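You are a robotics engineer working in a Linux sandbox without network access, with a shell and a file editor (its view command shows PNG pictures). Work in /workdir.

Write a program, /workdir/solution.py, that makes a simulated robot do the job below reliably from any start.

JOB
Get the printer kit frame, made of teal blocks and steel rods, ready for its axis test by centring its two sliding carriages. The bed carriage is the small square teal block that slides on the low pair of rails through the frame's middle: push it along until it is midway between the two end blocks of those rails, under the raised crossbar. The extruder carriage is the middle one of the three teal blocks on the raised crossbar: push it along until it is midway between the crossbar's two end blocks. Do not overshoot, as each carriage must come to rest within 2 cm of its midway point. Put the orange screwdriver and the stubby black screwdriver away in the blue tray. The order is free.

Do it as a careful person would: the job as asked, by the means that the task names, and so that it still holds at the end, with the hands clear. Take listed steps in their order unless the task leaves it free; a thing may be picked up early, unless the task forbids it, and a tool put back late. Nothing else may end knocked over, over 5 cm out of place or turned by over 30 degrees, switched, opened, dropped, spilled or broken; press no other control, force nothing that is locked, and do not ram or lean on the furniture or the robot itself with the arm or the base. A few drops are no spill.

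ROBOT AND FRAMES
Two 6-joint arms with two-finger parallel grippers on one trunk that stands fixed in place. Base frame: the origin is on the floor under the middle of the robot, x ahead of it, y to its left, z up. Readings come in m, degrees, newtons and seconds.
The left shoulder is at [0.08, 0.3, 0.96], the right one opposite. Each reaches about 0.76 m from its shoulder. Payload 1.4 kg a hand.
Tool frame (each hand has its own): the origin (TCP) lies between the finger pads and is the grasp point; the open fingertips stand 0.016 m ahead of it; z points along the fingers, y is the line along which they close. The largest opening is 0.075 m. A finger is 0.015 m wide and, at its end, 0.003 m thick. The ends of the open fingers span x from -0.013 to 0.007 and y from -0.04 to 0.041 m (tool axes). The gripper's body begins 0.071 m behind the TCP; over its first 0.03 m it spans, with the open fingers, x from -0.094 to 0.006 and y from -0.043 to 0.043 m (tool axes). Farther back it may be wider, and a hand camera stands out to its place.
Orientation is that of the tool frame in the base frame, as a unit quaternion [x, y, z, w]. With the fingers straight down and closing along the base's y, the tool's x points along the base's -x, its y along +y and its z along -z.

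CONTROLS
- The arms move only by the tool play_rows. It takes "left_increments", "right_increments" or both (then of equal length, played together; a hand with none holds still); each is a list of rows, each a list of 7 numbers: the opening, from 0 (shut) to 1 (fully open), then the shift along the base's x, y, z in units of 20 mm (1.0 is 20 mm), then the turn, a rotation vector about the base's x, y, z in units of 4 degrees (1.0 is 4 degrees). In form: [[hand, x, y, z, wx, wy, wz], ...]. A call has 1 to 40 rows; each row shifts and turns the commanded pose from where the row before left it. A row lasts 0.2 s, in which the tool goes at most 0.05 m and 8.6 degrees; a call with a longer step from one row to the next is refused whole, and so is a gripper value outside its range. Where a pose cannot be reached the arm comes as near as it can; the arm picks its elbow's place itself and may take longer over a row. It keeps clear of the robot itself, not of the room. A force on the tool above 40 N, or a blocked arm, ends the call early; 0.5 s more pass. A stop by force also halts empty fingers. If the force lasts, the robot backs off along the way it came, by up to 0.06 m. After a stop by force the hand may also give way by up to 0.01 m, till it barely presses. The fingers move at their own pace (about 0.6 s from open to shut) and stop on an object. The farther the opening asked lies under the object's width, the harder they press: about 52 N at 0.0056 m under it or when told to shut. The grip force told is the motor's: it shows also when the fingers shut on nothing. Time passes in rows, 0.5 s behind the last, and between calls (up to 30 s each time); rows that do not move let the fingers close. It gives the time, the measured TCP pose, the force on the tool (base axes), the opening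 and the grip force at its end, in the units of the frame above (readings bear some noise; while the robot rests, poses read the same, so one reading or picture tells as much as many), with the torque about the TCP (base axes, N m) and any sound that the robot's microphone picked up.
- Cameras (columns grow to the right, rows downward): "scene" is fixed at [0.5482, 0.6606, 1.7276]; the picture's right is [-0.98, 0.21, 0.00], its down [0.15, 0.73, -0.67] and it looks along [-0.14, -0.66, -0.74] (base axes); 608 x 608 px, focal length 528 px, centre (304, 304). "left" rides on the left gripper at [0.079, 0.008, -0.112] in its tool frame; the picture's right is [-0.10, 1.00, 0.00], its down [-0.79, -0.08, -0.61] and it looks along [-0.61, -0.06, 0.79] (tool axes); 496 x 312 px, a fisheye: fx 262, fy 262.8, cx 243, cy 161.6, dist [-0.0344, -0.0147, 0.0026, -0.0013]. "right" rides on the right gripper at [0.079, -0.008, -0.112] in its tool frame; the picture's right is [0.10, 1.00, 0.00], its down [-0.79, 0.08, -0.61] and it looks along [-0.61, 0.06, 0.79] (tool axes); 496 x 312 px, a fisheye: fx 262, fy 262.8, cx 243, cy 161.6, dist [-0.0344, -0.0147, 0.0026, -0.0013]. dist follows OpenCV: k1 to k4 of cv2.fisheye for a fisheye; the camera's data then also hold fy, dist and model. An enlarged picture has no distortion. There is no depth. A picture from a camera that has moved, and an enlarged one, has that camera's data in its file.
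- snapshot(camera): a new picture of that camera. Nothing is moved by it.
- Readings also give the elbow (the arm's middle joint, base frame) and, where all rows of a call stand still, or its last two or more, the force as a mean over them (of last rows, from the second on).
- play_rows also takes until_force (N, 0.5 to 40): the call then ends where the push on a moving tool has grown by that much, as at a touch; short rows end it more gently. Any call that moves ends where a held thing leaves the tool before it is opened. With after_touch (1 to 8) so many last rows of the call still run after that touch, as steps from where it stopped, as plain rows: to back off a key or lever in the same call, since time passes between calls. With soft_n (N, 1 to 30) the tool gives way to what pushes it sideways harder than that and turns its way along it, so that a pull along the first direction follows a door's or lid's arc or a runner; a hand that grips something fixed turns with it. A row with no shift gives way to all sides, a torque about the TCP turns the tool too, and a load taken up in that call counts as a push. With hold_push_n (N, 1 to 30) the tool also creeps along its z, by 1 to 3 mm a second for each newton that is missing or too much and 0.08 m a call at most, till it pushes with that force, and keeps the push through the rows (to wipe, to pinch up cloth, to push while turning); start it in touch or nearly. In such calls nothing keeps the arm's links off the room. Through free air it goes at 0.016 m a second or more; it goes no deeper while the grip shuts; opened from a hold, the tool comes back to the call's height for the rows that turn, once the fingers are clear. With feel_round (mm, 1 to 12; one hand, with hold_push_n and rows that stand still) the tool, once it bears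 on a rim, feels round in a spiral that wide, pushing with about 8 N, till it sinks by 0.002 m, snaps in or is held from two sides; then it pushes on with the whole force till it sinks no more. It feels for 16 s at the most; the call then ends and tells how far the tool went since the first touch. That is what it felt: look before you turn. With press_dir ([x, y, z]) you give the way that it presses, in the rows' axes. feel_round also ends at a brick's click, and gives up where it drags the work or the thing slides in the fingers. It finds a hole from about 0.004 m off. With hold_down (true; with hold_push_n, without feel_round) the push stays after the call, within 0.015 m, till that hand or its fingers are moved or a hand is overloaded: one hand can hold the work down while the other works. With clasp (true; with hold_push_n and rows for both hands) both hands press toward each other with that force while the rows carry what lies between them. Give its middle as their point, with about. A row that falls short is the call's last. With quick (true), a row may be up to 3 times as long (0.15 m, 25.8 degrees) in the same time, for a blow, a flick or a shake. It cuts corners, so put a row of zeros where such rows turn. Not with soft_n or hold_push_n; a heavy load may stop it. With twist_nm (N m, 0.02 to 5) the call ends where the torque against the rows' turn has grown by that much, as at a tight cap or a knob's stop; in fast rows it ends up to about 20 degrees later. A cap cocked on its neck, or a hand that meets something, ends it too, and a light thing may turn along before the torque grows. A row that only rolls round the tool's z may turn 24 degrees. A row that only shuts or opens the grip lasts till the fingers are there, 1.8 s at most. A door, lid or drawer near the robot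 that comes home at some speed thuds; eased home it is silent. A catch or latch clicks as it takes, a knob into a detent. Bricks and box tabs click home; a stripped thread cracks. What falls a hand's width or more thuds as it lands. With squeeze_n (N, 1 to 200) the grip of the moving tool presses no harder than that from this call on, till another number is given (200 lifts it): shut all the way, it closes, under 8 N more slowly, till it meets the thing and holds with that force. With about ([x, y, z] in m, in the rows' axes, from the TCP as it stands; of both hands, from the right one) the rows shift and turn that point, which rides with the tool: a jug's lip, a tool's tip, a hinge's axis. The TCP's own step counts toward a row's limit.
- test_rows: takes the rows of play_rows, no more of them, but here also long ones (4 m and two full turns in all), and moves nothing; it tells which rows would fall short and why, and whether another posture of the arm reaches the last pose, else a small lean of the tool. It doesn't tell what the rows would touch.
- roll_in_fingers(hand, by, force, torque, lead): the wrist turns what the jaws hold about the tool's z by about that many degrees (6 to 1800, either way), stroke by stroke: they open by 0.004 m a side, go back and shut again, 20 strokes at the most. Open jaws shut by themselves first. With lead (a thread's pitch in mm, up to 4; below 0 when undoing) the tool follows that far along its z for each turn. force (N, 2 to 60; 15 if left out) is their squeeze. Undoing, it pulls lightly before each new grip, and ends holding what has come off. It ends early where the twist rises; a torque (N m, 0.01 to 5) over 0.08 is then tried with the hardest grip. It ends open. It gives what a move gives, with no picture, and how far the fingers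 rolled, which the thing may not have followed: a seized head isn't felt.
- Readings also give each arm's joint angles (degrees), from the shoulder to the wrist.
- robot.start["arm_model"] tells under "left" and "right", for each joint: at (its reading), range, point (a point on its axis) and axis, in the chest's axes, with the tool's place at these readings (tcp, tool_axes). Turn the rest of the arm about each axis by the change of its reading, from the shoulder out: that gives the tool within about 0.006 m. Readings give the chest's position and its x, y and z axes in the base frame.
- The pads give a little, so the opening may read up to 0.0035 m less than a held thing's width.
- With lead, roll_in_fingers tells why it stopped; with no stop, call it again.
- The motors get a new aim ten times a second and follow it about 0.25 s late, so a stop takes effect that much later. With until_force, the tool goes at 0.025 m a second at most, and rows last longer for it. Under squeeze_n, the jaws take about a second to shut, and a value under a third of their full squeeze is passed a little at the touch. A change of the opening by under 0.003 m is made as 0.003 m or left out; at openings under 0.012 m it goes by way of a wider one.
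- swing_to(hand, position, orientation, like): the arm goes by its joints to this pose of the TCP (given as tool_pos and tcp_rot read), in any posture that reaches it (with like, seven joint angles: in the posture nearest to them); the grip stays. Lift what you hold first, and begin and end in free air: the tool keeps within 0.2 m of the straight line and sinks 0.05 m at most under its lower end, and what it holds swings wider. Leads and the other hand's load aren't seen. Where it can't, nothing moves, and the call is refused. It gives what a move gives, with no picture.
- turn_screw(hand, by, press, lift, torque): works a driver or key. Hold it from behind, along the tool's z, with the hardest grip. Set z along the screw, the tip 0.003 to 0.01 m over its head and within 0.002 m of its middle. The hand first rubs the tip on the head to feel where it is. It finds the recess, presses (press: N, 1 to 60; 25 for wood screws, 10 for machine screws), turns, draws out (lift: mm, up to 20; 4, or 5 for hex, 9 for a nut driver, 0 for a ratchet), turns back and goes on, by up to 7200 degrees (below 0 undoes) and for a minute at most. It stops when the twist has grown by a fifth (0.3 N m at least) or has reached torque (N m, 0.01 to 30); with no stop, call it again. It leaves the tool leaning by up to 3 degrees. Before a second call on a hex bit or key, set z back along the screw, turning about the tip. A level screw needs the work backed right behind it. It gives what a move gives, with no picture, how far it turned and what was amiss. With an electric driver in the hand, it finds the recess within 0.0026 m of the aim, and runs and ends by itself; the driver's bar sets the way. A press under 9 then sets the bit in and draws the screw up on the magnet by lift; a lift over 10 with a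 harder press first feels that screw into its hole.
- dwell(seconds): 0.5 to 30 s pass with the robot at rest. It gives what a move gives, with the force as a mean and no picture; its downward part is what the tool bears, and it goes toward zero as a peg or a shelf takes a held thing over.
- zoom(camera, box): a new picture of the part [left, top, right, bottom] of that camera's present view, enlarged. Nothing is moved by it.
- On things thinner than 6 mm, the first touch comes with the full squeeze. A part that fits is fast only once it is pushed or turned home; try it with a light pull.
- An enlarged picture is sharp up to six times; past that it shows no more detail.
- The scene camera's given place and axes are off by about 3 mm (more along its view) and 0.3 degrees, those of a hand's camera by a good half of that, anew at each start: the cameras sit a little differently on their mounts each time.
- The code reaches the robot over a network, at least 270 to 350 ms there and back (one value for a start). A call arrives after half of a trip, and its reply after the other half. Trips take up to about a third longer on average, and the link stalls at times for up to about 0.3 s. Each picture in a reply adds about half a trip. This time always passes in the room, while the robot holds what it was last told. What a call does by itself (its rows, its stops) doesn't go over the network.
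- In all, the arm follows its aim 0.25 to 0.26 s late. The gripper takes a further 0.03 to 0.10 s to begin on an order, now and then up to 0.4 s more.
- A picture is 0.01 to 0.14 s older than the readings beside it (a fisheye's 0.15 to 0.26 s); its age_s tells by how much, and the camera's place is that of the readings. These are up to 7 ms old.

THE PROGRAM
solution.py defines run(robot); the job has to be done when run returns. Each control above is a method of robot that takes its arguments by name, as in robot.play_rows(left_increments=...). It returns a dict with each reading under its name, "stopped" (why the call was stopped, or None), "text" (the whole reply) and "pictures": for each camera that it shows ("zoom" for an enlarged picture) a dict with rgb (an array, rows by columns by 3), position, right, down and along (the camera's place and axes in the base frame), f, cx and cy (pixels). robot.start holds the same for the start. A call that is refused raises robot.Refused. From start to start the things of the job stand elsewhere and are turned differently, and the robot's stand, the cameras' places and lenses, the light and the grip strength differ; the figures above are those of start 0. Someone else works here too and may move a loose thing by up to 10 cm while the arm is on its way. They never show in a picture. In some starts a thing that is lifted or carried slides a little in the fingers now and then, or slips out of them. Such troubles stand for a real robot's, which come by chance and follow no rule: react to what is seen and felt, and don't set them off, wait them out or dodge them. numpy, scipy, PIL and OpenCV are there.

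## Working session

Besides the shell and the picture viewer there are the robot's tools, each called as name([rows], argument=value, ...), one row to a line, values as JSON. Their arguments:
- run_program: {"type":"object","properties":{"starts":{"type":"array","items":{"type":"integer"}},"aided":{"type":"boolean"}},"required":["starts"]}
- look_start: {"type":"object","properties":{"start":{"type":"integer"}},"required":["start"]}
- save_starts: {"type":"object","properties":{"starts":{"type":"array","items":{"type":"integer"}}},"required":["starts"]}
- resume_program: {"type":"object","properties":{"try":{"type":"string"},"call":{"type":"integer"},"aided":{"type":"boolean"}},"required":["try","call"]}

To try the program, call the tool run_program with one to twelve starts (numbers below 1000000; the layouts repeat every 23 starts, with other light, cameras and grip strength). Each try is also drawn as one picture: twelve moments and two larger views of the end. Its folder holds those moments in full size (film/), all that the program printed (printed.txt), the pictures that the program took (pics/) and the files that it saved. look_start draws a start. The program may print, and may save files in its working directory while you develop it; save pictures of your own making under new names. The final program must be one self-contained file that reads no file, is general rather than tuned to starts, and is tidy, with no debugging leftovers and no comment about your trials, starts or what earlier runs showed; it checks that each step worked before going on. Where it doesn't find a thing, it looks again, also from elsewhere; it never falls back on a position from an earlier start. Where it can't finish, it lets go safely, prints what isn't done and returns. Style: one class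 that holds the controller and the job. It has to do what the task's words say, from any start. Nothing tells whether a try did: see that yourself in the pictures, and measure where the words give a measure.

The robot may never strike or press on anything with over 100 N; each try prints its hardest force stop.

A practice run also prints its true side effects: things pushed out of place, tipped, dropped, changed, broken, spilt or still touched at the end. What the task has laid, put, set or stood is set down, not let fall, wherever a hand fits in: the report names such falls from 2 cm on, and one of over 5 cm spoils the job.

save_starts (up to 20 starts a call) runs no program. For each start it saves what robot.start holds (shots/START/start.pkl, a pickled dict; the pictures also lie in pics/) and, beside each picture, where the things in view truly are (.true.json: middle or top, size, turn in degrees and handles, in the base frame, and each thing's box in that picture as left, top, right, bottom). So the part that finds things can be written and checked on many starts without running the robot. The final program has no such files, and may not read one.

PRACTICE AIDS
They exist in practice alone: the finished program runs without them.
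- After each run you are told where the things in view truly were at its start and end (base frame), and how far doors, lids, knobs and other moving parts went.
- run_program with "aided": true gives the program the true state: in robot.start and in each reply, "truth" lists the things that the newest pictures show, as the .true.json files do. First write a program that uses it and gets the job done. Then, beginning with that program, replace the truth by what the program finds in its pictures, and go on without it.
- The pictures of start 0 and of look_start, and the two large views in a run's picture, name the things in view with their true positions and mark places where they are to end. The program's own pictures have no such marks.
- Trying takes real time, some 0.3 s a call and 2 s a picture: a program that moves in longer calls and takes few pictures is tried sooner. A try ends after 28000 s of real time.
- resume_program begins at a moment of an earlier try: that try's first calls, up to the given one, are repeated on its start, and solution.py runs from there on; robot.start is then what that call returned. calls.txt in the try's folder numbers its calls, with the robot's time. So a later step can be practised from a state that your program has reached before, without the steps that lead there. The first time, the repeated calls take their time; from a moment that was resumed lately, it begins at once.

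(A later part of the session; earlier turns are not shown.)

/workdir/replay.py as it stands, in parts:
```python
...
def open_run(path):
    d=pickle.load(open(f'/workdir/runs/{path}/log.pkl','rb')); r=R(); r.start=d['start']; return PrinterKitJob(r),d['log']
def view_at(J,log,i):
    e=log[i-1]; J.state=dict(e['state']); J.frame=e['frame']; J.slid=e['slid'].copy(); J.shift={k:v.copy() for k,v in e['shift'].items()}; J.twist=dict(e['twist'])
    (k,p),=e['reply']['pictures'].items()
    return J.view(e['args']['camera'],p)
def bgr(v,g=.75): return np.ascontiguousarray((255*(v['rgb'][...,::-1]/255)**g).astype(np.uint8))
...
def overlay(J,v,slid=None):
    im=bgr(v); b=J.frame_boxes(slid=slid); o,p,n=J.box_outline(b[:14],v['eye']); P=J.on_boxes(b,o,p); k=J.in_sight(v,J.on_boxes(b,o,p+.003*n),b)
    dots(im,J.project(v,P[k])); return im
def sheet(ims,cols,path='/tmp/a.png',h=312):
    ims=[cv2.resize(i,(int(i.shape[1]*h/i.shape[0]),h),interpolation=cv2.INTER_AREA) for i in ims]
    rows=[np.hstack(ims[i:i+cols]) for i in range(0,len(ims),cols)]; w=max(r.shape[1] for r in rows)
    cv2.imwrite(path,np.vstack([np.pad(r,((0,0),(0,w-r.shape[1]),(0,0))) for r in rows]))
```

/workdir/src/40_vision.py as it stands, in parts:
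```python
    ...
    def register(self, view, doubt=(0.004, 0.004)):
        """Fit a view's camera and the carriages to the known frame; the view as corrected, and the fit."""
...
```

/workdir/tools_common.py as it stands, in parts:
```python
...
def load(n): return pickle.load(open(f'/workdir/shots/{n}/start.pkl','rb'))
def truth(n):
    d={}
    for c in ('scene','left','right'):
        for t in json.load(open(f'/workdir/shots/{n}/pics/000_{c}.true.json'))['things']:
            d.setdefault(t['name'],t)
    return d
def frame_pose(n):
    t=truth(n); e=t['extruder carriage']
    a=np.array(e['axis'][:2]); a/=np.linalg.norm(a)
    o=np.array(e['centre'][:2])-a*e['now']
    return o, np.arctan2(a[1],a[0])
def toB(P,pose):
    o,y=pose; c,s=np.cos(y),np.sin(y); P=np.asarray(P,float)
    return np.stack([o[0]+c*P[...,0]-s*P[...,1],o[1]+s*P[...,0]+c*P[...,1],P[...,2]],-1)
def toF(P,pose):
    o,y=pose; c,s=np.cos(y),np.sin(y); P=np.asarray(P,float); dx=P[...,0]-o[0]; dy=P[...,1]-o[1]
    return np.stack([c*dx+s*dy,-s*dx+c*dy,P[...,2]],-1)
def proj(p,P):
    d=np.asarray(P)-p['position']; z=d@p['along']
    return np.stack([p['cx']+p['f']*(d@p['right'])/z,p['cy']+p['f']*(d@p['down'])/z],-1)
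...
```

```bash
cd /workdir && cat src/60_push.py src/70_tools.py build.sh dev_log.py dev_probe.py replay.py tools_common.py t_push.py /tmp/p.py
```

```text
    # ---------------------------------------------------------------- pushing a carriage

    def pushing_tcp(self, carriage, back, axes):
        """For each set of tool axes, the TCP at which the shut fingers touch the centred carriage from side back."""
        middle = self.placed(BLOCKS[carriage["index"], :3] + carriage["part"], self.frame)
        part = np.r_[middle, carriage["size"], BLOCKS[carriage["index"], 6] + self.frame[2]][None]
        fingers = self.hand_balls(0.0)[:FINGER_BALLS]
        aim = middle + self.spin(carriage["aim"], self.frame[2]) - axes @ carriage["touch"]
        balls = aim[:, None] + fingers[:, :3] @ axes.transpose(0, 2, 1)
        leads = np.arange(0.02, 0.08, 0.001)
        gaps = (self.box_distance(balls + leads[:, None, None, None] * back, part) - 0.85 * fingers[:, 3]).min(2)
        return aim + leads[(gaps < 0).sum(0).clip(0, len(leads) - 1), None] * back

    def plan_push(self, carriage):
        """Ways to push a carriage to its midway point, one for each arm that can, the roomiest first."""
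        index, way = carriage["index"], self.slid[carriage["index"]]
        back = self.spin(np.sign(way) * carriage["axis"], self.frame[2])
        turns = np.array(list(itertools.product(range(0, 360, 6), carriage["dips"], range(0, 360, 20))), float)
        options = Rotation.from_euler("ZYZ", turns + [0, 90, 0], degrees=True).as_matrix()
        if carriage["with_tips"]:
            square = options[:, :, 2] @ -back + 0.4
        else:
            square = np.abs(options[:, :, 1] @ back) + 0.3 * options[:, :, 2] @ -back - np.abs(options[:, 2, 1])
        options, square = options[square > 0.55], square[square > 0.55]
        centred = self.pushing_tcp(carriage, back, options)
        away = self.unit(UP * carriage["with_tips"] - options[:, :, 2])
        stations = [(centred + (abs(way) + 0.012) * back + 0.07 * away, way), (centred + (abs(way) + 0.012) * back, way),
                    (centred + abs(way) / 2 * back, way / 2), (centred, 0.0)]
        plans = []
        for side in SIDES:
            joints, slack = zip(*[self.reach(side, tcp, options) for tcp, _ in stations])
            able = np.flatnonzero(np.min(slack, axis=0) > 0.03)
            if not len(able):
                continue
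            fingers, body = [], []
            for q, (_, at) in zip(joints, stations):
                boxes = self.frame_boxes(slid=np.where(np.arange(2) == index, at, self.slid))
                body.append(self.clearance(side, q[able], 0.0, boxes=boxes, skip=FINGER_BALLS))
                fingers.append(self.clearance(side, q[able], 0.0, boxes=np.delete(boxes, carriage["rides"][0], axis=0),
                                              skip=FINGERTIP_BALLS * carriage["with_tips"]))
            fingers, body, slack = np.min(fingers, axis=0), np.min(body, axis=0), np.min(slack, axis=0)[able]
            merit = (np.minimum(fingers, 0.02) + np.minimum(body, 0.04) + 0.04 * np.minimum(slack, 0.3)
                     + 0.06 * np.minimum(square[able], 0.95) - 0.002 * np.abs(joints[1][able, 4:]).sum(1))
            best = np.where(np.minimum(fingers, body) > 0.006, merit, -np.inf).argmax()
            if min(fingers[best], body[best]) > 0.006:
                pick = able[best]
                plans.append(dict(side=side, axes=options[pick], centred=centred[pick], away=away[pick], back=back,
                                  joints=joints[0][pick], merit=merit[best], dbg=(fingers[best], body[best], slack[best], square[pick])))
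        return sorted(plans, key=lambda plan: -plan["merit"])

    # ---------------------------------------------------------------- picking and placing

    @staticmethod
    def radius(tool):
        return tool["profile"][:, 1].max()

    def tool_balls(self, tool):
        """Balls that cover a screwdriver, along its own x from the place where it is gripped."""
        along = np.linspace(0.006, tool["profile"][-1, 0] - 0.002, 9)
        return np.c_[along - tool["hold"], np.zeros((9, 2)), np.interp(along, *tool["profile"].T) + 0.001]

    def wide_grip(self, tool):
        return (2 * self.radius(tool) + 0.02) / 0.075

    def grasps(self, tool):
        """Tool axes and TCPs in the screwdriver's own axes, the fingertips at the table, and how deep they grip."""
        turns = np.array(list(itertools.product(range(-20, 21, 4), range(-42, 43, 7), (0, 180))), float)
        axes = Rotation.from_euler("XYZ", turns + [0, 180, 0], degrees=True).as_matrix()
        half = 0.0375 * self.wide_grip(tool) + 0.003
        depth = (self.radius(tool) - 0.001 - 0.008 * np.abs(axes[:, 2, 0]) - half * np.abs(axes[:, 2, 1])) / -axes[:, 2, 2]
        held = np.c_[np.full(len(axes), -0.003), np.zeros(len(axes)), 0.016 - depth]
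        bite = depth + 0.006 * np.abs(axes[:, 2, 0])
        keep = bite > 0.0035
        return axes[keep], -np.einsum("nij,nj->ni", axes, held)[keep], bite[keep]

    def plan_grasp(self, tool, pose, boxes):
        """Ways to grip a screwdriver that lies at pose, the roomiest first."""
        own_axes, own_tcps, bite = self.grasps(tool)
        axes = self.turn(UP, pose[2]) @ own_axes
        tcps = self.placed(own_tcps, pose) + (TABLE + self.radius(tool)) * UP
        plans = []
        for side in SIDES:
            joints, slack = zip(*[self.reach(side, tcps + lift * UP, axes) for lift in (0.0, 0.03, HOVER)])
            slack = np.min(slack, axis=0)
            able = np.flatnonzero(slack > 0.05)
            if not len(able):
                continue
            room = np.min([self.clearance(side, q[able], self.wide_grip(tool), boxes=boxes, floor=0.0) for q in joints], axis=0)
            merit = (np.minimum(room, 0.035) + 0.03 * np.minimum(slack[able], 0.3) + 2 * np.minimum(bite[able], 0.008)
                     + 0.03 * -axes[able, 2, 2] - 0.002 * np.abs(joints[0][able, 4:]).sum(1))
            for best in np.argsort(-merit)[:25]:
                pick = able[best]
                if room[best] > 0.003:
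                    plans.append(dict(side=side, own_axes=own_axes[pick], own_tcp=own_tcps[pick], joints=joints[2][pick],
                                      merit=merit[best], dbg=(room[best], slack[pick], bite[pick])))
        return sorted(plans, key=lambda plan: -plan["merit"])
#!/bin/bash
# core.py = all parts; solution.py = core + optional dev tail
cd /workdir; cat src/[0-8]*.py > core.py
if [ -n "$1" ]; then cat core.py "$@" > solution.py; else cat core.py src/99_tail.py > solution.py; fi


# ---- development only
import pickle, time
np.set_printoptions(suppress=True, precision=4, linewidth=170)
LOG = []
class Logged:
    def __init__(self, robot, job):
        self._r = robot; self.start = robot.start; self.Refused = robot.Refused; self.job = job
    def __getattr__(self, name):
        f = getattr(self._r, name)
        def call(**k):
            r = f(**k)
            j = self.job[0]
            LOG.append(dict(call=name, args=k, reply=r, state=dict(j.state), frame=j.frame, slid=j.slid.copy(),
                            shift={s: v.copy() for s, v in j.shift.items()}, twist={s: v.copy() for s, v in j.twist.items()}))
            if r.get("stopped"): print("   STOP", len(LOG), r["stopped"])
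            return r
        return call
def make(robot, cls):
    box = []; j = cls(Logged(robot, box)); box.append(j); return j
def dump(robot):
    pickle.dump(dict(start=robot.start, log=LOG), open("log.pkl", "wb"))
def run(robot):
    J = make(robot, PrinterKitJob)
    try:
        f = J.locate_frame(J.view("scene", robot.start["pictures"]["scene"]))
        J.frame, J.slid = f["frame"], f["slid"]
        def look(tag, side):
            v, fit = J.sight_frame(side)
            print(len(LOG), tag, side, fit["met"], fit["due"], "rot", np.degrees(fit["error"][:3]).round(1), "shift", (J.shift[side]*1000).round(1), "sd", np.degrees(fit["left"][:3]).round(1), (fit["left"][3:]*1000).round(1), (fit["slid"]*1000).round(1))
        for (name, c), v in zip(SCREWDRIVERS.items(), (-.028, .133)):
            pose = np.r_[J.placed([-.272, v, 0], J.frame)[:2], J.frame[2]-np.pi/2]
            P = J.plan_grasp(c, pose, J.frame_boxes())
            if not P: print("no grasp"); continue
            p = P[0]; s = p["side"]; print(p["dbg"])
            J.set_grip(s, J.wide_grip(c))
            print(J.travel(s, p["joints"])); look(name, s)
            J.robot.zoom(camera=s, box=[123, 0, 363, 240])
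            J.zoom(J.pose(s)[0], .15)
        for name, c in CARRIAGES.items():
            P = J.plan_push(c)
            if not P: print("no push"); continue
            p = P[0]; s = p["side"]; print(p["dbg"])
            o = SIDES[1-SIDES.index(s)]
            J.set_grip(s, 0.0)
            print(J.travel(s, p["joints"])); look(name, s)
            way = abs(J.slid[c["index"]])
            J.settle(s, p["centred"]+(way+.012)*p["back"]+.035*p["away"], p["axes"]); look(name, s)
            J.settle(s, p["centred"]+(way+.012)*p["back"], p["axes"]); look(name, s)
            J.zoom(J.pose(s)[0], .08)
            for at in (way*.6, .02, 0.):
                print(J.glide(s, p["centred"]+at*p["back"], p["axes"], speed=.03), J.state[s+"_ft_force"], (J.pose(s)[0]-p["centred"]).round(4))
                J.slid[c["index"]] = (J.pose(s)[0]-p["centred"])@p["back"]
                look("push", s); J.zoom(J.pose(s)[0], .08)
            J.glide(s, p["centred"]+.015*p["back"]); J.glide(s, p["centred"]+.03*p["back"]+.07*p["away"]); look("after", s)
    finally:
        dump(robot)
import sys,time
from tools_common import *
from core import *
np.set_printoptions(suppress=True,precision=3,linewidth=170)
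class R: pass
def open_run(path):
    d=pickle.load(open(f'/workdir/runs/{path}/log.pkl','rb')); r=R(); r.start=d['start']; return PrinterKitJob(r),d['log']
def view_at(J,log,i):
    e=log[i-1]; J.state=dict(e['state']); J.frame=e['frame']; J.slid=e['slid'].copy(); J.shift={k:v.copy() for k,v in e['shift'].items()}; J.twist=dict(e['twist'])
    (k,p),=e['reply']['pictures'].items()
    return J.view(e['args']['camera'],p)
def bgr(v,g=.75): return np.ascontiguousarray((255*(v['rgb'][...,::-1]/255)**g).astype(np.uint8))
def dots(im,q,c=(0,0,255),r=1):
    for u in q:
        if np.abs(u).max()<5000: cv2.circle(im,(int(u[0]),int(u[1])),r,c,-1)
def overlay(J,v,slid=None):
    im=bgr(v); b=J.frame_boxes(slid=slid); o,p,n=J.box_outline(b[:14],v['eye']); P=J.on_boxes(b,o,p); k=J.in_sight(v,J.on_boxes(b,o,p+.003*n),b)
    dots(im,J.project(v,P[k])); return im
def sheet(ims,cols,path='/tmp/a.png',h=312):
    ims=[cv2.resize(i,(int(i.shape[1]*h/i.shape[0]),h),interpolation=cv2.INTER_AREA) for i in ims]
    rows=[np.hstack(ims[i:i+cols]) for i in range(0,len(ims),cols)]; w=max(r.shape[1] for r in rows)
    cv2.imwrite(path,np.vstack([np.pad(r,((0,0),(0,w-r.shape[1]),(0,0))) for r in rows]))
import pickle, json, numpy as np, cv2
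def load(n): return pickle.load(open(f'/workdir/shots/{n}/start.pkl','rb'))
def truth(n):
    d={}
    for c in ('scene','left','right'):
        for t in json.load(open(f'/workdir/shots/{n}/pics/000_{c}.true.json'))['things']:
            d.setdefault(t['name'],t)
    return d
def frame_pose(n):
    t=truth(n); e=t['extruder carriage']
    a=np.array(e['axis'][:2]); a/=np.linalg.norm(a)
    o=np.array(e['centre'][:2])-a*e['now']
    return o, np.arctan2(a[1],a[0])
def toB(P,pose):
    o,y=pose; c,s=np.cos(y),np.sin(y); P=np.asarray(P,float)
    return np.stack([o[0]+c*P[...,0]-s*P[...,1],o[1]+s*P[...,0]+c*P[...,1],P[...,2]],-1)
def toF(P,pose):
    o,y=pose; c,s=np.cos(y),np.sin(y); P=np.asarray(P,float); dx=P[...,0]-o[0]; dy=P[...,1]-o[1]
    return np.stack([c*dx+s*dy,-s*dx+c*dy,P[...,2]],-1)
def proj(p,P):
    d=np.asarray(P)-p['position']; z=d@p['along']
    return np.stack([p['cx']+p['f']*(d@p['right'])/z,p['cy']+p['f']*(d@p['down'])/z],-1)
def ray(p,uv):
    d=p['along']+p['right']*(uv[0]-p['cx'])/p['f']+p['down']*(uv[1]-p['cy'])/p['f']
    return d/np.linalg.norm(d)
import sys,time
from tools_common import *
from core import *
np.set_printoptions(suppress=True,precision=3,linewidth=170)
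class R: pass
def job(n):
    r=R(); r.start=load(n); J=PrinterKitJob(r); o,y=frame_pose(n); J.frame=np.r_[o,y]; J.slid=np.array([.075,.089]); return J
if __name__=='__main__':
  for n in range(23):
    J=job(n)
    print(n,J.frame,[ (J.state[s+'_tool_pos'],J.clearance(s,J.joints(s)).round(3).tolist()) for s in SIDES])
import sys; sys.path.insert(0,'/workdir')
from t_push import *
for n in (0,1,6,2,7,9,21):
    J=job(n)
    def show(name,p,ax,t):
        z=J.spin(ax.T,-J.frame[2]); J.grip[p['side']]=0; t1=time.time(); r=J.route(p['side'],p['joints'])
        print(n,name[:3],p['side'][0],'z',z[2].round(2),'x',z[0].round(1),'q',np.degrees(p['joints']).round(),np.array(p['dbg']),r and len(r),'%.1f %.1f'%(t1-t,time.time()-t1))
    for (name,c),v in zip(SCREWDRIVERS.items(),(-.028,.133)):
        pose=np.r_[J.placed([-.272,v,0],J.frame)[:2],J.frame[2]-np.pi/2]
        t=time.time(); P=J.plan_grasp(c,pose,J.frame_boxes())
        for s in SIDES:
            for p in [p for p in P if p['side']==s][:1]: show(name,p,J.turn(UP,pose[2])@p['own_axes'],t)
    for name,c in CARRIAGES.items():
        t=time.time(); P=J.plan_push(c)
        for p in P[:2]: show(name,p,p['axes'],t)
        J.slid[c['index']]=0
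```

View /workdir/start0/pics/000_scene.png

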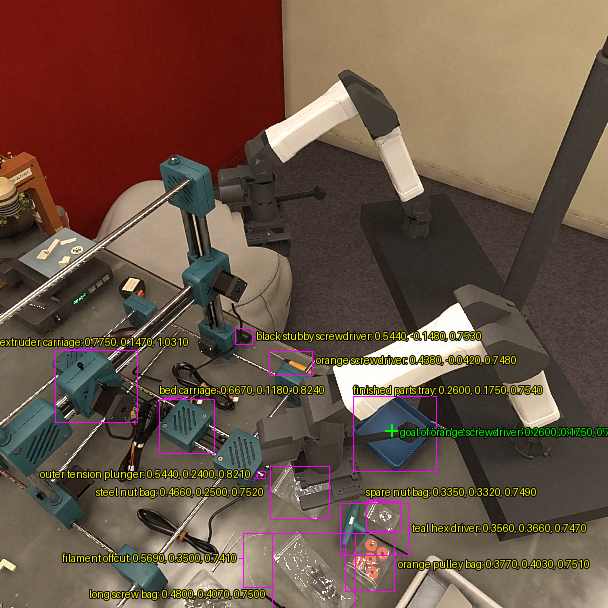

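```bash
cd /workdir && ls runs runs/005_start12 runs/005_start12/film && cat runs/005_start12/printed.txt && cat runs/005_start17/printed.txt && python3 -c "
import json
for t in json.load(open('shots/0/pics/000_scene.true.json'))['things']: print(t)
"
```

```text
runs:
003_start16
003_start17
003_start22
004_start12
005_start12
005_start17

runs/005_start12:
calls.txt
film
film.png
log.pkl
pics
printed.txt
solution.py

runs/005_start12/film:
00_0s.png
01_5s.png
02_22s.png
03_27s.png
04_33s.png
05_38s.png
06_50s.png
07_56s.png
08_62s.png
09_68s.png
10_79s.png
11_82s.png
(np.float64(0.02544131183749592), np.float64(0.7504509250628785), np.float64(0.005028213200610218))
None
3 stubby black screwdriver right 31 58 rot [ 3.  -0.2 -2.3] shift [0.4 0.6 2.5] sd [1.1 0.9 0.3] [2.9 1.7 6.3] [75.5 89. ]
(np.float64(0.009245312202247375), np.float64(0.749923413853989), np.float64(0.005171865438571699))
None
8 orange screwdriver right 80 145 rot [ 1.8 -4.  -2.4] shift [-0.6  7.4 -6.4] sd [0.3 0.2 0.2] [1.5 0.8 1.5] [73.6 88.7]
(np.float64(0.011464738812798803), np.float64(0.03166113558798342), np.float64(0.15176313871155678), np.float64(1.0441856077654634))
None
13 bed carriage left 132 226 rot [ 4.3 -0.7 -2.9] shift [-8.   9.1 -7.6] sd [0.2 0.2 0.2] [1.  1.2 0.9] [73.8 88.4]
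18 bed carriage left 94 206 rot [ 3.1  0.  -2.6] shift [-5.5  8.7 -8.9] sd [0.2 0.2 0.2] [1.1 0.9 0.9] [74.7 89.7]
23 bed carriage left 72 155 rot [ 4.4 -1.3 -2.2] shift [ -2.5   6.3 -10. ] sd [0.2 0.3 0.4] [1.8 1.5 0.8] [74.4 88.9]
None [-10.1, 4.6, 2.2] [-0.0298  0.0371  0.0012]
26 push left 78 144 rot [ 4.4 -0.9 -2.3] shift [-4.4  9.8 -8.7] sd [0.2 0.2 0.3] [1.7 1.3 0.9] [47.4 88.5]
None [-5.3, 3.3, 2.1] [-0.0102  0.0179  0.0031]
29 push left 63 137 rot [ 4.3 -0.4 -0.8] shift [-4.5 10.3 -8.7] sd [0.2 0.3 0.6] [2.5 2.2 1. ] [19. 89.]
None [1.0, 0.8, 3.3] [0.0029 0.0011 0.0034]
32 push left 62 129 rot [ 4.5 -0.9 -2. ] shift [-2.1 11.6 -9.1] sd [0.2 0.4 0.9] [2.7 3.2 1.1] [-2.4 89. ]
36 after left 93 185 rot [ 2.9  0.1 -2.5] shift [ -2.9  10.9 -10.2] sd [0.2 0.3 0.2] [1.1 1.1 0.9] [-1.9 89. ]
(np.float64(0.02958070620514291), np.float64(0.048557384628458614), np.float64(0.22297027165723793), np.float64(0.889398321496295))
None
39 extruder carriage left 107 149 rot [ 3.1 -2.1  0.4] shift [-0.9  3.3 -8.5] sd [0.2 0.4 0.4] [2.9 0.8 1.2] [-1.5 89.4]
42 extruder carriage left 73 115 rot [ 3.3 -2.9  0.4] shift [ 1.7  3.5 -9. ] sd [0.3 0.6 0.5] [3.8 0.9 1.5] [-1.5 87.2]
45 extruder carriage left 58 96 rot [ 3.4 -2.6  0.6] shift [ 1.1  7.5 -9.4] sd [0.6 0.9 0.5] [3.9 1.3 1.7] [-1.5 88.6]
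None [11.3, 0.4, -1.4] [ 0.048   0.0568 -0.0176]
48 push left 55 102 rot [ 3.6 -2.7  0.7] shift [ 4.8  8.9 -9.5] sd [0.4 0.7 0.4] [3.7 1.2 1.6] [-1.5 71.6]
None [8.4, 1.9, -2.3] [ 0.0173  0.0217 -0.0173]
51 push left 104 141 rot [ 3.8 -2.3  0.4] shift [ 5.   9.3 -8.8] sd [0.2 0.4 0.3] [2.2 1.  0.9] [-1.5 22.7]
None [6.5, 3.3, -3.0] [ 0.0014  0.0046 -0.0161]
54 push left 98 138 rot [ 3.9 -2.3  0.5] shift [  5.2   9.6 -10. ] sd [0.2 0.4 0.3] [2.2 1.2 0.9] [-1.5 -0.2]
58 after left 98 121 rot [ 3.7 -3.1  0. ] shift [ 3.9  4.4 -7.8] sd [0.3 0.4 0.4] [2.2 1.5 0.9] [-1.5  1.5]
(np.float64(0.025441311837495914), np.float64(0.8363962197943748), np.float64(0.005028213200610218))
None
3 stubby black screwdriver right 26 52 rot [ 1.  -1.4  0.9] shift [-0.9  3.9  4.7] sd [0.7 1.1 0.7] [2.2 1.7 4.6] [74.6 90. ]
(np.float64(0.009245312202247365), np.float64(0.43340096853420373), np.float64(0.005171865438571699))
None
8 orange screwdriver right 71 160 rot [ 1.  -0.6  2.4] shift [ 1.1  4.9 -6.6] sd [0.4 0.4 0.2] [1.3 1.1 1.8] [74.8 90. ]
(np.float64(0.0204847918679651), np.float64(0.02998173908890101), np.float64(0.7908187992699933), np.float64(0.9130233529603681))
None
13 bed carriage right 150 230 rot [-0.1 -0.2  1.9] shift [-4.8  8.5 -5.2] sd [0.2 0.2 0.2] [1.1 0.7 0.8] [75.2 90. ]
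18 bed carriage right 104 183 rot [0.2 0.1 2.1] shift [-3.3 10.7 -4.9] sd [0.2 0.2 0.2] [1.3 0.8 0.8] [75.6 90. ]
21 bed carriage right 77 157 rot [ 0.1 -0.1  2. ] shift [-3.  10.7 -4.3] sd [0.2 0.2 0.2] [1.4 1.1 0.9] [74.9 90. ]
None [-5.8, 4.4, 1.9] [0.0008 0.0588 0.0021]
24 push right 78 144 rot [ 0.2 -0.4  2.4] shift [-3.5 10.8 -4.1] sd [0.2 0.3 0.2] [1.5 0.9 0.8] [57.6 90. ]
None [-3.8, 3.3, 2.6] [0.0031 0.0197 0.002 ]
27 push right 77 141 rot [0.6 0.2 2.1] shift [-0.5 11.7 -1.6] sd [0.3 0.4 0.3] [1.7 1.  1.2] [19.1 90. ]
None [-1.5, 3.9, 4.2] [0.0039 0.0004 0.0044]
30 push right 72 143 rot [1.2 1.1 2.3] shift [ 2.  10.5  1.4] sd [0.3 0.3 0.4] [1.8 1.5 1.1] [ 0.9 90. ]
34 after right 122 178 rot [1.2 1.6 1.1] shift [5.9 9.  1. ] sd [0.2 0.2 0.2] [1.4 0.9 1. ] [-1.6 90. ]
(np.float64(0.03000979946599704), np.float64(0.034041178877432854), np.float64(0.13764763536778224), np.float64(0.7221616115657596))
None
37 extruder carriage right 32 58 rot [ 0.7  1.  -0.1] shift [ 5.9  3.6 -1.7] sd [1.7 0.5 1. ] [4.2 3.  3.6] [ 0.2 88.7]
40 extruder carriage right 38 57 rot [-0.5  2.2  0.2] shift [ 7.   3.6 -0.4] sd [2.2 1.  1.9] [4.6 3.4 4. ] [ 0.2 90.6]
42 extruder carriage right 26 50 rot [-0.2  1.4 -0. ] shift [ 7.5  4.1 -1.8] sd [2.3 1.2 2.2] [4.2 3.4 3.2] [ 0.2 89.9]
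None [9.6, 0.5, -1.8] [ 0.0622  0.0036 -0.0184]
45 push right 35 61 rot [-0.7  0.7  0.5] shift [10.5  5.6 -4.5] sd [1.6 0.6 0.9] [3.8 3.  2.3] [ 0.2 61.6]
None [12.5, 0.6, -6.5] [ 0.0224  0.0042 -0.02  ]
48 push right 39 81 rot [-0.5  0.4  0.3] shift [13.5  7.1 -5.5] sd [1.6 0.6 0.9] [4.1 2.9 2.8] [ 0.2 21.6]
None [10.0, 2.1, -7.1] [ 0.0029  0.0048 -0.0161]
51 push right 40 90 rot [-0.4  0.3  0. ] shift [16.6  7.9 -6.8] sd [1.6 0.6 0.9] [4.2 2.9 3. ] [0.2 1.8]
55 after right 82 128 rot [-2.7 -0.3 -0.1] shift [13.7 -0.5 -9.2] sd [0.6 0.5 0.4] [3.6 1.5 1.4] [0.2 1.1]
{'name': 'black stubby screwdriver', 'centre': [0.544, -0.148, 0.753], 'size': [0.072, 0.026, 0.026], 'yaw': -45.0, 'tilt': 0, 'foot_top_z': [0.74, 0.766], 'box': [235, 328, 252, 344]}
{'name': 'finished parts tray', 'centre': [0.26, 0.175, 0.754], 'size': [0.13, 0.12, 0.028], 'yaw': -148.0, 'tilt': 0, 'foot_top_z': [0.74, 0.768], 'box': [353, 396, 436, 471]}
{'name': 'orange screwdriver', 'centre': [0.438, -0.042, 0.748], 'size': [0.112, 0.016, 0.016], 'yaw': -45.0, 'tilt': 0, 'foot_top_z': [0.74, 0.756], 'box': [269, 351, 312, 375]}
{'name': 'bed carriage', 'centre': [0.667, 0.118, 0.824], 'handles': [[0.667, 0.117, 0.836]], 'moves': 'slides', 'axis': [0.74, -0.67, 0.0], 'now': -0.075, 'shut_open': [-0.125, 0.12], 'box': [159, 399, 214, 453]}
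{'name': 'extruder carriage', 'centre': [0.775, 0.147, 1.031], 'handles': [[0.783, 0.137, 1.052]], 'moves': 'slides', 'axis': [0.71, 0.71, 0.0], 'now': 0.1, 'shut_open': [-0.085, 0.115], 'box': [55, 350, 137, 422]}
{'name': 'teal hex driver', 'centre': [0.356, 0.366, 0.747], 'size': [0.074, 0.121, 0.021], 'yaw': -122.0, 'tilt': 4, 'foot_top_z': [0.732, 0.762], 'box': [340, 503, 408, 555]}
{'name': 'spare nut bag', 'centre': [0.335, 0.332, 0.749], 'size': [0.052, 0.029, 0.018], 'yaw': -45.0, 'tilt': 0, 'foot_top_z': [0.74, 0.758], 'box': [366, 501, 400, 531]}
{'name': 'steel nut bag', 'centre': [0.466, 0.25, 0.752], 'size': [0.096, 0.071, 0.023], 'yaw': -45.0, 'tilt': 0, 'foot_top_z': [0.74, 0.763], 'box': [270, 466, 329, 519]}
{'name': 'inner tension screw', 'centre': [0.527, 0.232, 0.821], 'handles': [[0.524, 0.235, 0.821]], 'moves': 'turns', 'axis': [0.74, -0.67, 0.0], 'pivot': [0.522, 0.237, 0.821], 'now': 0.0, 'shut_open': [0.0, 1080.0]}
{'name': 'outer tension screw', 'centre': [0.539, 0.245, 0.821], 'handles': [[0.536, 0.248, 0.821]], 'moves': 'turns', 'axis': [0.74, -0.67, 0.0], 'pivot': [0.534, 0.25, 0.821], 'now': 0.0, 'shut_open': [0.0, 1080.0]}
{'name': 'inner tension plunger', 'centre': [0.532, 0.227, 0.821], 'moves': 'slides', 'axis': [0.74, -0.67, 0.0], 'now': 0.0, 'shut_open': [0.0, 0.002]}
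{'name': 'outer tension plunger', 'centre': [0.544, 0.24, 0.821], 'moves': 'slides', 'axis': [0.74, -0.67, 0.0], 'now': 0.0, 'shut_open': [0.0, 0.002], 'box': [257, 471, 265, 478]}
{'name': 'orange pulley bag', 'centre': [0.377, 0.403, 0.751], 'size': [0.056, 0.071, 0.023], 'yaw': -44.0, 'tilt': 0, 'foot_top_z': [0.74, 0.763], 'box': [345, 533, 394, 591]}
{'name': 'short black screw', 'centre': [0.377, 0.181, 0.744], 'size': [0.025, 0.008, 0.008], 'yaw': 123.0, 'tilt': 5, 'foot_top_z': [0.738, 0.749]}
{'name': 'long screw bag', 'centre': [0.48, 0.407, 0.75], 'size': [0.149, 0.084, 0.02], 'yaw': -45.0, 'tilt': 0, 'foot_top_z': [0.74, 0.76], 'box': [272, 533, 355, 608]}
{'name': 'filament offcut', 'centre': [0.569, 0.35, 0.741], 'size': [0.06, 0.093, 0.002], 'yaw': -45.0, 'tilt': 0, 'foot_top_z': [0.74, 0.742], 'box': [243, 533, 272, 587]}
```

View /workdir/runs/005_start12/film.png

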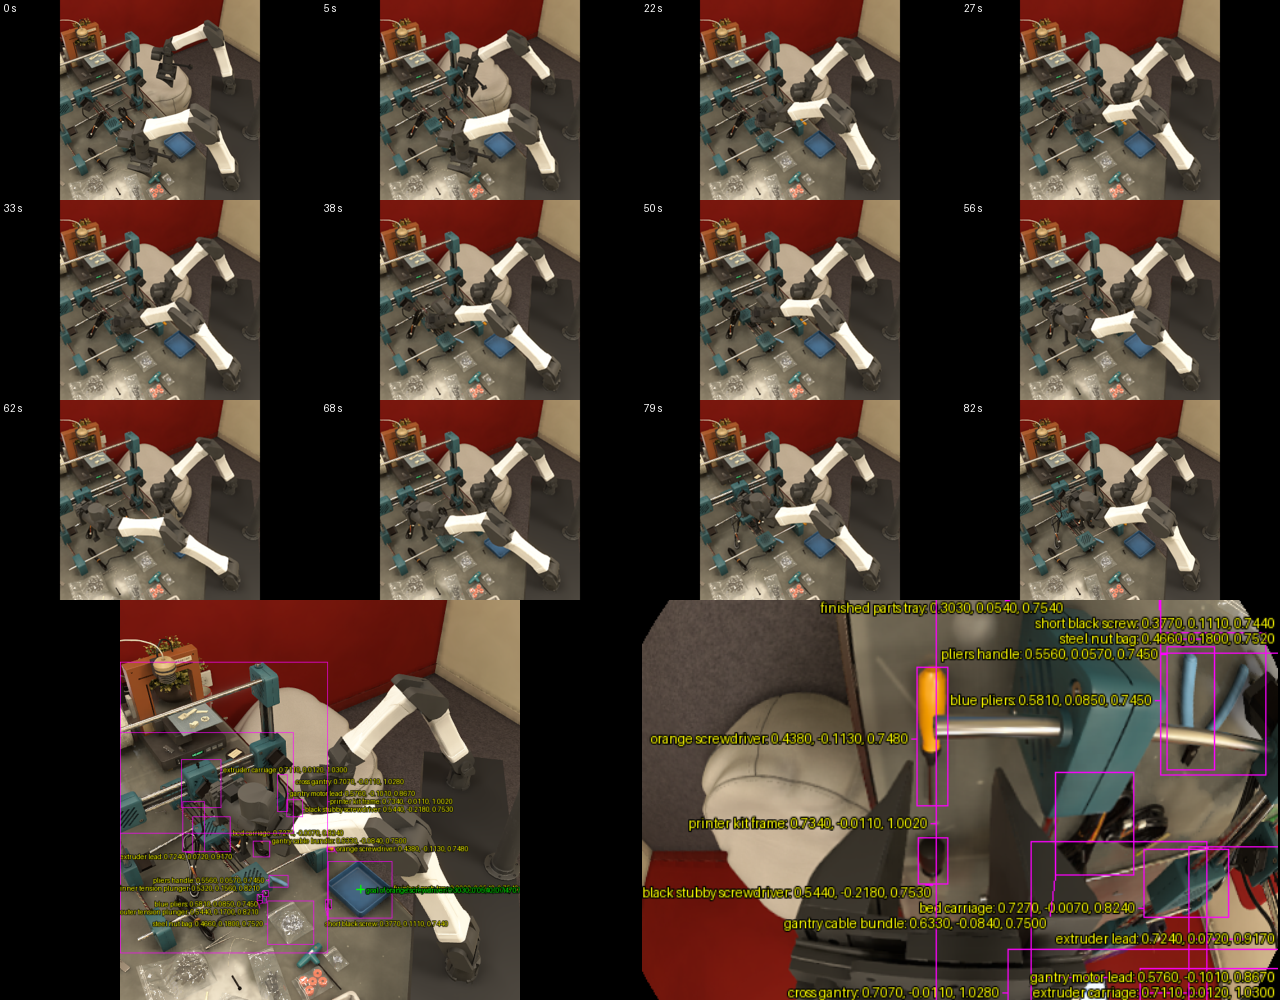

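```bash
cd /workdir && cat > /tmp/v.py <<'E'
import sys; sys.path.insert(0,'/workdir')
from replay import *
J,log=open_run('005_start12')
ims=[]
for i in (3,8,13,23,39,45,48,54):
    v=view_at(J,log,i); v2,fit=J.register(v); ims.append(overlay(J,v2,fit['slid']))
sheet(ims,3,h=400)
E
./build.sh dev_log.py dev_probe.py; python3 /tmp/v.py
```

```text
(no output)
```

View /tmp/a.png

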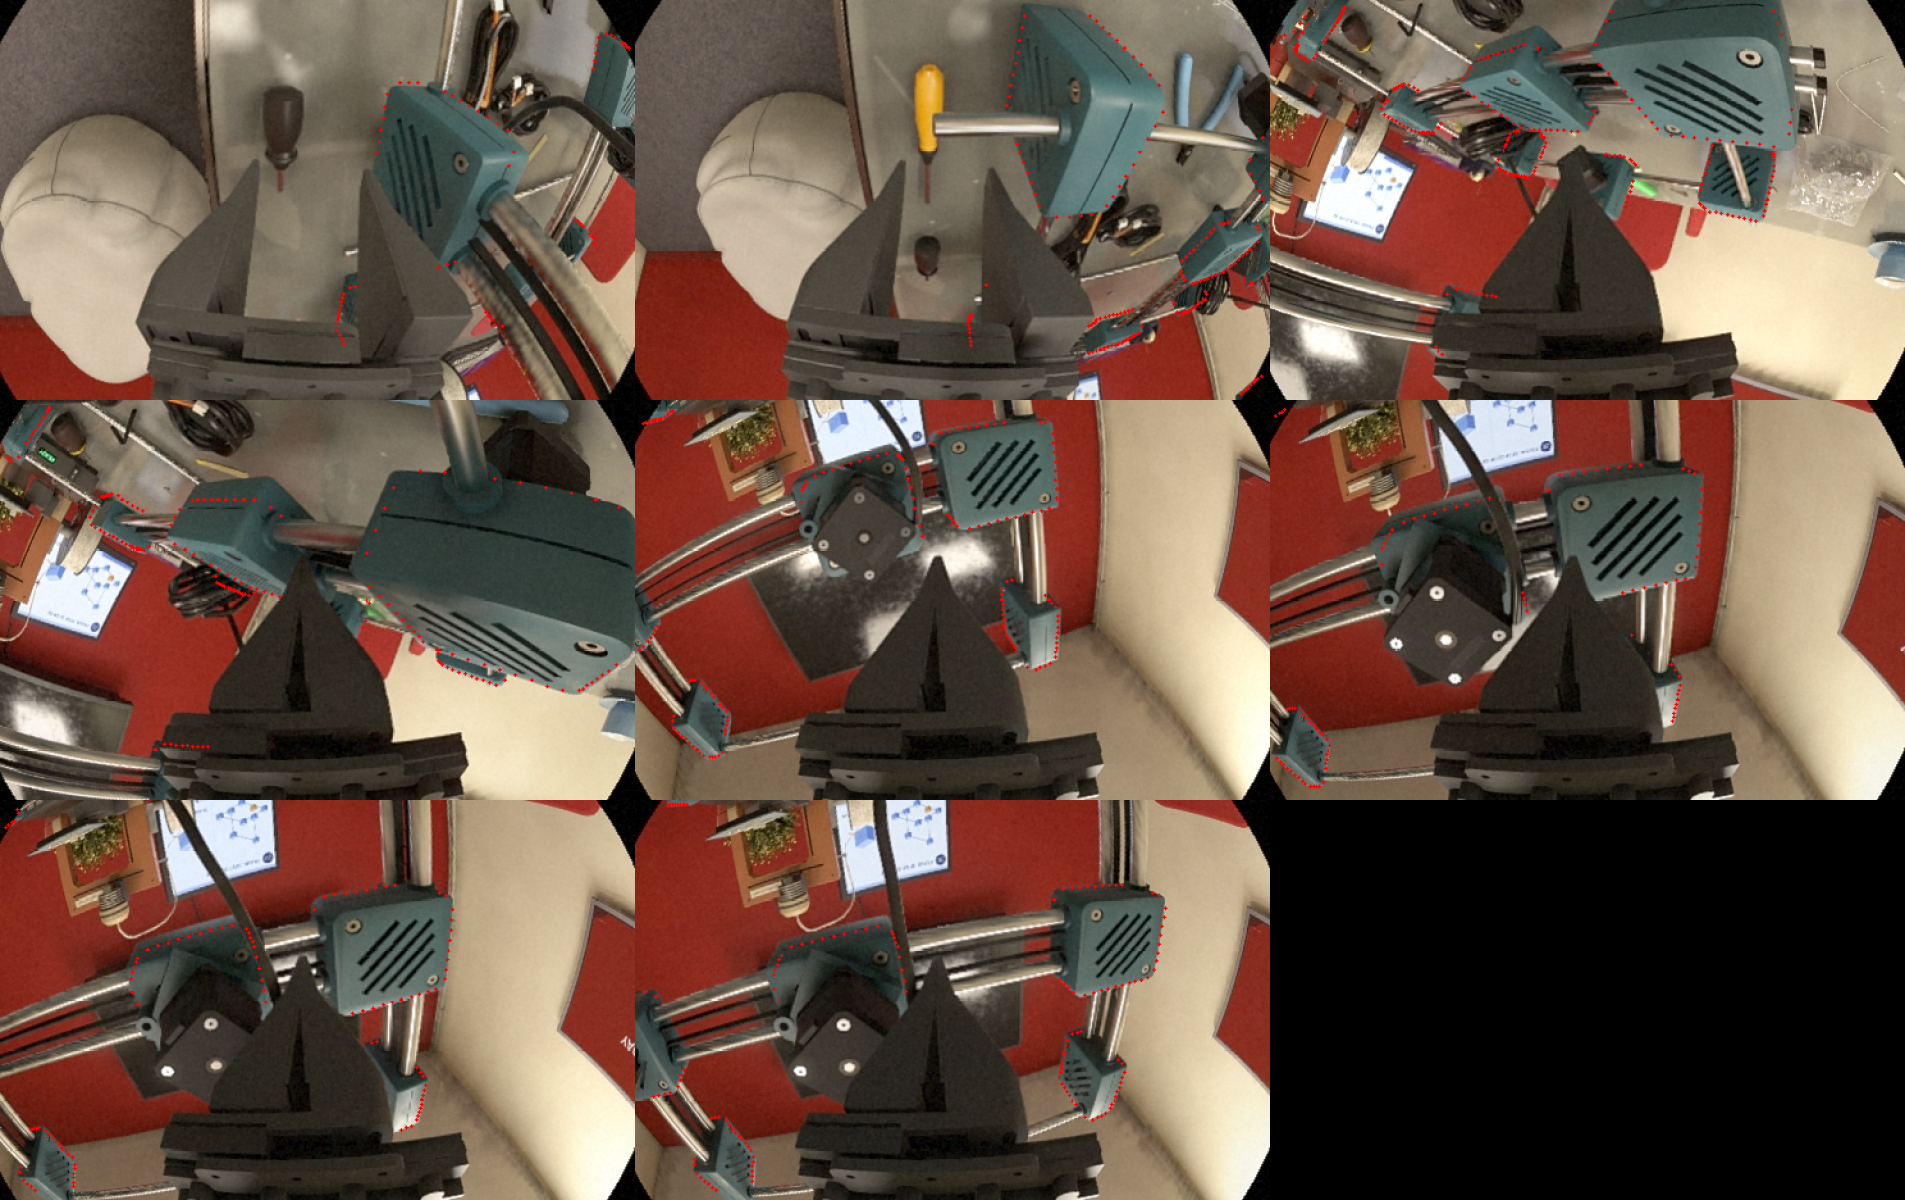

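```bash
cd /workdir && cat > /tmp/l.py <<'E'
import sys; sys.path.insert(0,'/workdir')
from tools_common import *
np.set_printoptions(suppress=True,precision=3,linewidth=170)
seen={}
for n in range(40):
    t=truth(n); P=frame_pose(n)
    for k,v in t.items():
        if 'size' in v: seen.setdefault(k,[]).append((toF(v['centre'],P),v['size'],v['yaw']-np.degrees(P[1])))
for k,v in seen.items():
    c=np.array([a[0] for a in v]); print(k,len(v),c.mean(0),'sd',c.std(0).max().round(3),v[0][1],round(v[0][2]))
for n in range(23):
    s=load(n); p=s['pictures']['scene']; t=truth(n); P=frame_pose(n); tr=t.get('finished parts tray')
    print(n,np.r_[P[0],np.degrees(P[1])].round(2),'cam',np.array(p['position']).round(2),round(p['f']),'tray',tr and (tr['centre'][:2],tr['yaw'],toF(tr['centre'],P)[:2].round(2).tolist()))
E
python3 /tmp/l.py
cat > /tmp/v.py <<'E'
import sys; sys.path.insert(0,'/workdir')
from replay import *
ims=[]
for n in (16,17,22):
    b=pickle.load(open(f'/workdir/big{n}.pkl','rb')); print(b.keys(), b['rgb'].shape)
    t=truth(n); P=frame_pose(n)
    for c in (t['finished parts tray']['centre'],toB([-.272,.03,.75],P),toB([-.1,-.15,.75],P)):
        u=proj(b,np.array(c)).astype(int); im=np.pad(b['rgb'],((200,200),(200,200),(0,0)))[u[1]+100:u[1]+300,u[0]+100:u[0]+300]
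        ims.append(cv2.resize(bgr(dict(rgb=im)),(420,420),interpolation=cv2.INTER_CUBIC))
sheet(ims,3,h=420)
E
python3 /tmp/v.py
```

```text
black stubby screwdriver 40 [-0.272 -0.045  0.753] sd 0.0 [0.072, 0.026, 0.026] -90
finished parts tray 40 [-0.225  0.429  0.754] sd 0.053 [0.13, 0.12, 0.028] -193
orange screwdriver 40 [-0.272  0.105  0.748] sd 0.0 [0.112, 0.016, 0.016] -90
teal hex driver 26 [-0.041  0.451  0.747] sd 0.0 [0.074, 0.121, 0.021] -167
spare nut bag 26 [-0.08   0.442  0.749] sd 0.0 [0.052, 0.029, 0.018] -90
steel nut bag 26 [-0.045  0.292  0.752] sd 0.0 [0.096, 0.071, 0.023] -90
orange pulley bag 26 [0.    0.463 0.751] sd 0.0 [0.056, 0.071, 0.023] -89
short black screw 13 [-0.157  0.306  0.744] sd 0.0 [0.025, 0.008, 0.008] 78
long screw bag 24 [0.076 0.393 0.75 ] sd 0.0 [0.149, 0.084, 0.02] -90
filament offcut 20 [0.098 0.289 0.741] sd 0.0 [0.06, 0.093, 0.002] -90
print spatula 14 [0.066 0.581 0.776] sd 0.0 [0.195, 0.046, 0.016] -200
long black screw 16 [0.146 0.36  0.743] sd 0.0 [0.041, 0.008, 0.008] -91
maroon nut driver 14 [-0.102 -0.278  0.758] sd 0.0 [0.111, 0.036, 0.036] -46
gantry cable bundle 14 [-0.113 -0.013  0.75 ] sd 0.0 [0.174, 0.042, 0.021] -94
tape measure 14 [-0.241 -0.36   0.754] sd 0.0 [0.06, 0.06, 0.028] -162
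large hex key 14 [-0.075 -0.144  0.743] sd 0.0 [0.071, 0.033, 0.006] -70
plate cleaner spray 8 [0.178 0.859 0.852] sd 0.0 [0.099, 0.052, 0.225] 10
long screw tray 8 [0.123 0.954 0.75 ] sd 0.0 [0.07, 0.06, 0.02] -86
motor screw bag 12 [0.179 0.412 0.75 ] sd 0.0 [0.084, 0.081, 0.019] -90
blue pliers 2 [-0.03   0.144  0.745] sd 0.0 [0.116, 0.027, 0.01] -90
lift cable bundle 3 [-0.049 -0.017  0.75 ] sd 0.0 [0.089, 0.061, 0.021] -1
printed wheel 1 [-0.194 -0.457  0.875] sd 0.0 [0.028, 0.028, 0.008] -90
blue sleeve tube 1 [0.184 0.473 0.744] sd 0.0 [0.08, 0.008, 0.008] 130
0 [ 0.7   0.08 45.  ] cam [0.55 0.66 1.73] 528 tray ([0.26, 0.175], -148.0, [-0.24, 0.38])
1 [ 0.7   0.01 45.  ] cam [0.6  0.76 1.57] 699 tray ([0.244, 0.108], 141.0, [-0.25, 0.4])
2 [ 0.5  -0.49  0.  ] cam [0.66 0.37 1.77] 668 tray ([0.265, 0.02], 54.0, [-0.24, 0.51])
3 [ 0.7   0.01 45.  ] cam [0.77 0.68 1.62] 766 tray ([0.234, 0.186], -119.0, [-0.2, 0.46])
4 [ 0.7   0.01 45.  ] cam [0.38 0.89 1.99] 757 tray ([0.264, 0.15], 0.0, [-0.21, 0.41])
5 [ 0.7   0.08 45.  ] cam [ 0.61 -0.51  1.66] 548 tray ([0.256, 0.163], -20.0, [-0.26, 0.38])
6 [ 0.7   0.22 45.  ] cam [0.   0.81 1.68] 639 tray ([0.252, 0.395], 150.0, [-0.19, 0.45])
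7 [ 0.55 -0.54  0.  ] cam [0.92 0.12 1.84] 544 tray ([0.298, -0.049], 109.0, [-0.25, 0.5])
8 [ 0.7   0.01 45.  ] cam [0.03 1.14 2.28] 835 tray ([0.216, 0.161], -135.0, [-0.24, 0.46])
9 [ 0.55 -0.49  0.  ] cam [1.   0.33 2.11] 816 tray ([0.338, -0.076], 118.0, [-0.21, 0.42])
10 [ 0.7   0.08 45.  ] cam [ 0.71 -0.59  1.5 ] 578 tray ([0.253, 0.245], 166.0, [-0.2, 0.44])
11 [ 0.7   0.08 45.  ] cam [ 0.76 -0.5   1.58] 627 tray ([0.239, 0.249], 116.0, [-0.21, 0.45])
12 [ 0.7   0.01 45.  ] cam [0.26 0.89 1.9 ] 793 tray ([0.303, 0.054], 142.0, [-0.25, 0.32])
13 [ 0.55 -0.54  0.  ] cam [0.79 0.45 1.73] 617 tray ([0.355, -0.028], -144.0, [-0.2, 0.52])
14 [ 0.55 -0.54  0.  ] cam [0.97 0.64 1.96] 835 tray ([0.314, -0.147], 19.0, [-0.24, 0.4])
15 [ 0.7   0.01 45.  ] cam [-0.03  0.58  2.04] 835 tray ([0.303, 0.079], -51.0, [-0.23, 0.34])
16 [ 0.55 -0.49  0.  ] cam [1.19 0.07 1.53] 609 tray ([0.337, -0.062], -29.0, [-0.22, 0.43])
17 [ 0.55 -0.49  0.  ] cam [0.42 0.65 2.09] 835 tray ([0.337, -0.069], 95.0, [-0.22, 0.42])
18 [ 0.7   0.01 45.  ] cam [0.37 0.72 1.62] 530 tray ([0.262, 0.076], -19.0, [-0.26, 0.36])
19 [ 0.7   0.08 45.  ] cam [-0.12  1.46  1.94] 835 tray ([0.229, 0.291], -33.0, [-0.18, 0.49])
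20 [ 0.7   0.08 45.  ] cam [0.18 0.66 1.75] 581 tray ([0.246, 0.252], -77.0, [-0.2, 0.45])
21 [ 0.6  -0.49  0.  ] cam [0.72 0.65 2.07] 835 tray ([0.342, 0.017], 91.0, [-0.26, 0.51])
22 [ 0.7   0.01 45.  ] cam [ 1.03 -0.67  1.84] 835 tray ([0.262, 0.142], -97.0, [-0.22, 0.41])
dict_keys(['position', 'right', 'down', 'along', 'f', 'cx', 'cy', 'age_s', 'rgb']) (1216, 1216, 3)
dict_keys(['position', 'right', 'down', 'along', 'f', 'cx', 'cy', 'age_s', 'rgb']) (1216, 1216, 3)
dict_keys(['position', 'right', 'down', 'along', 'f', 'cx', 'cy', 'age_s', 'rgb']) (1216, 1216, 3)
```

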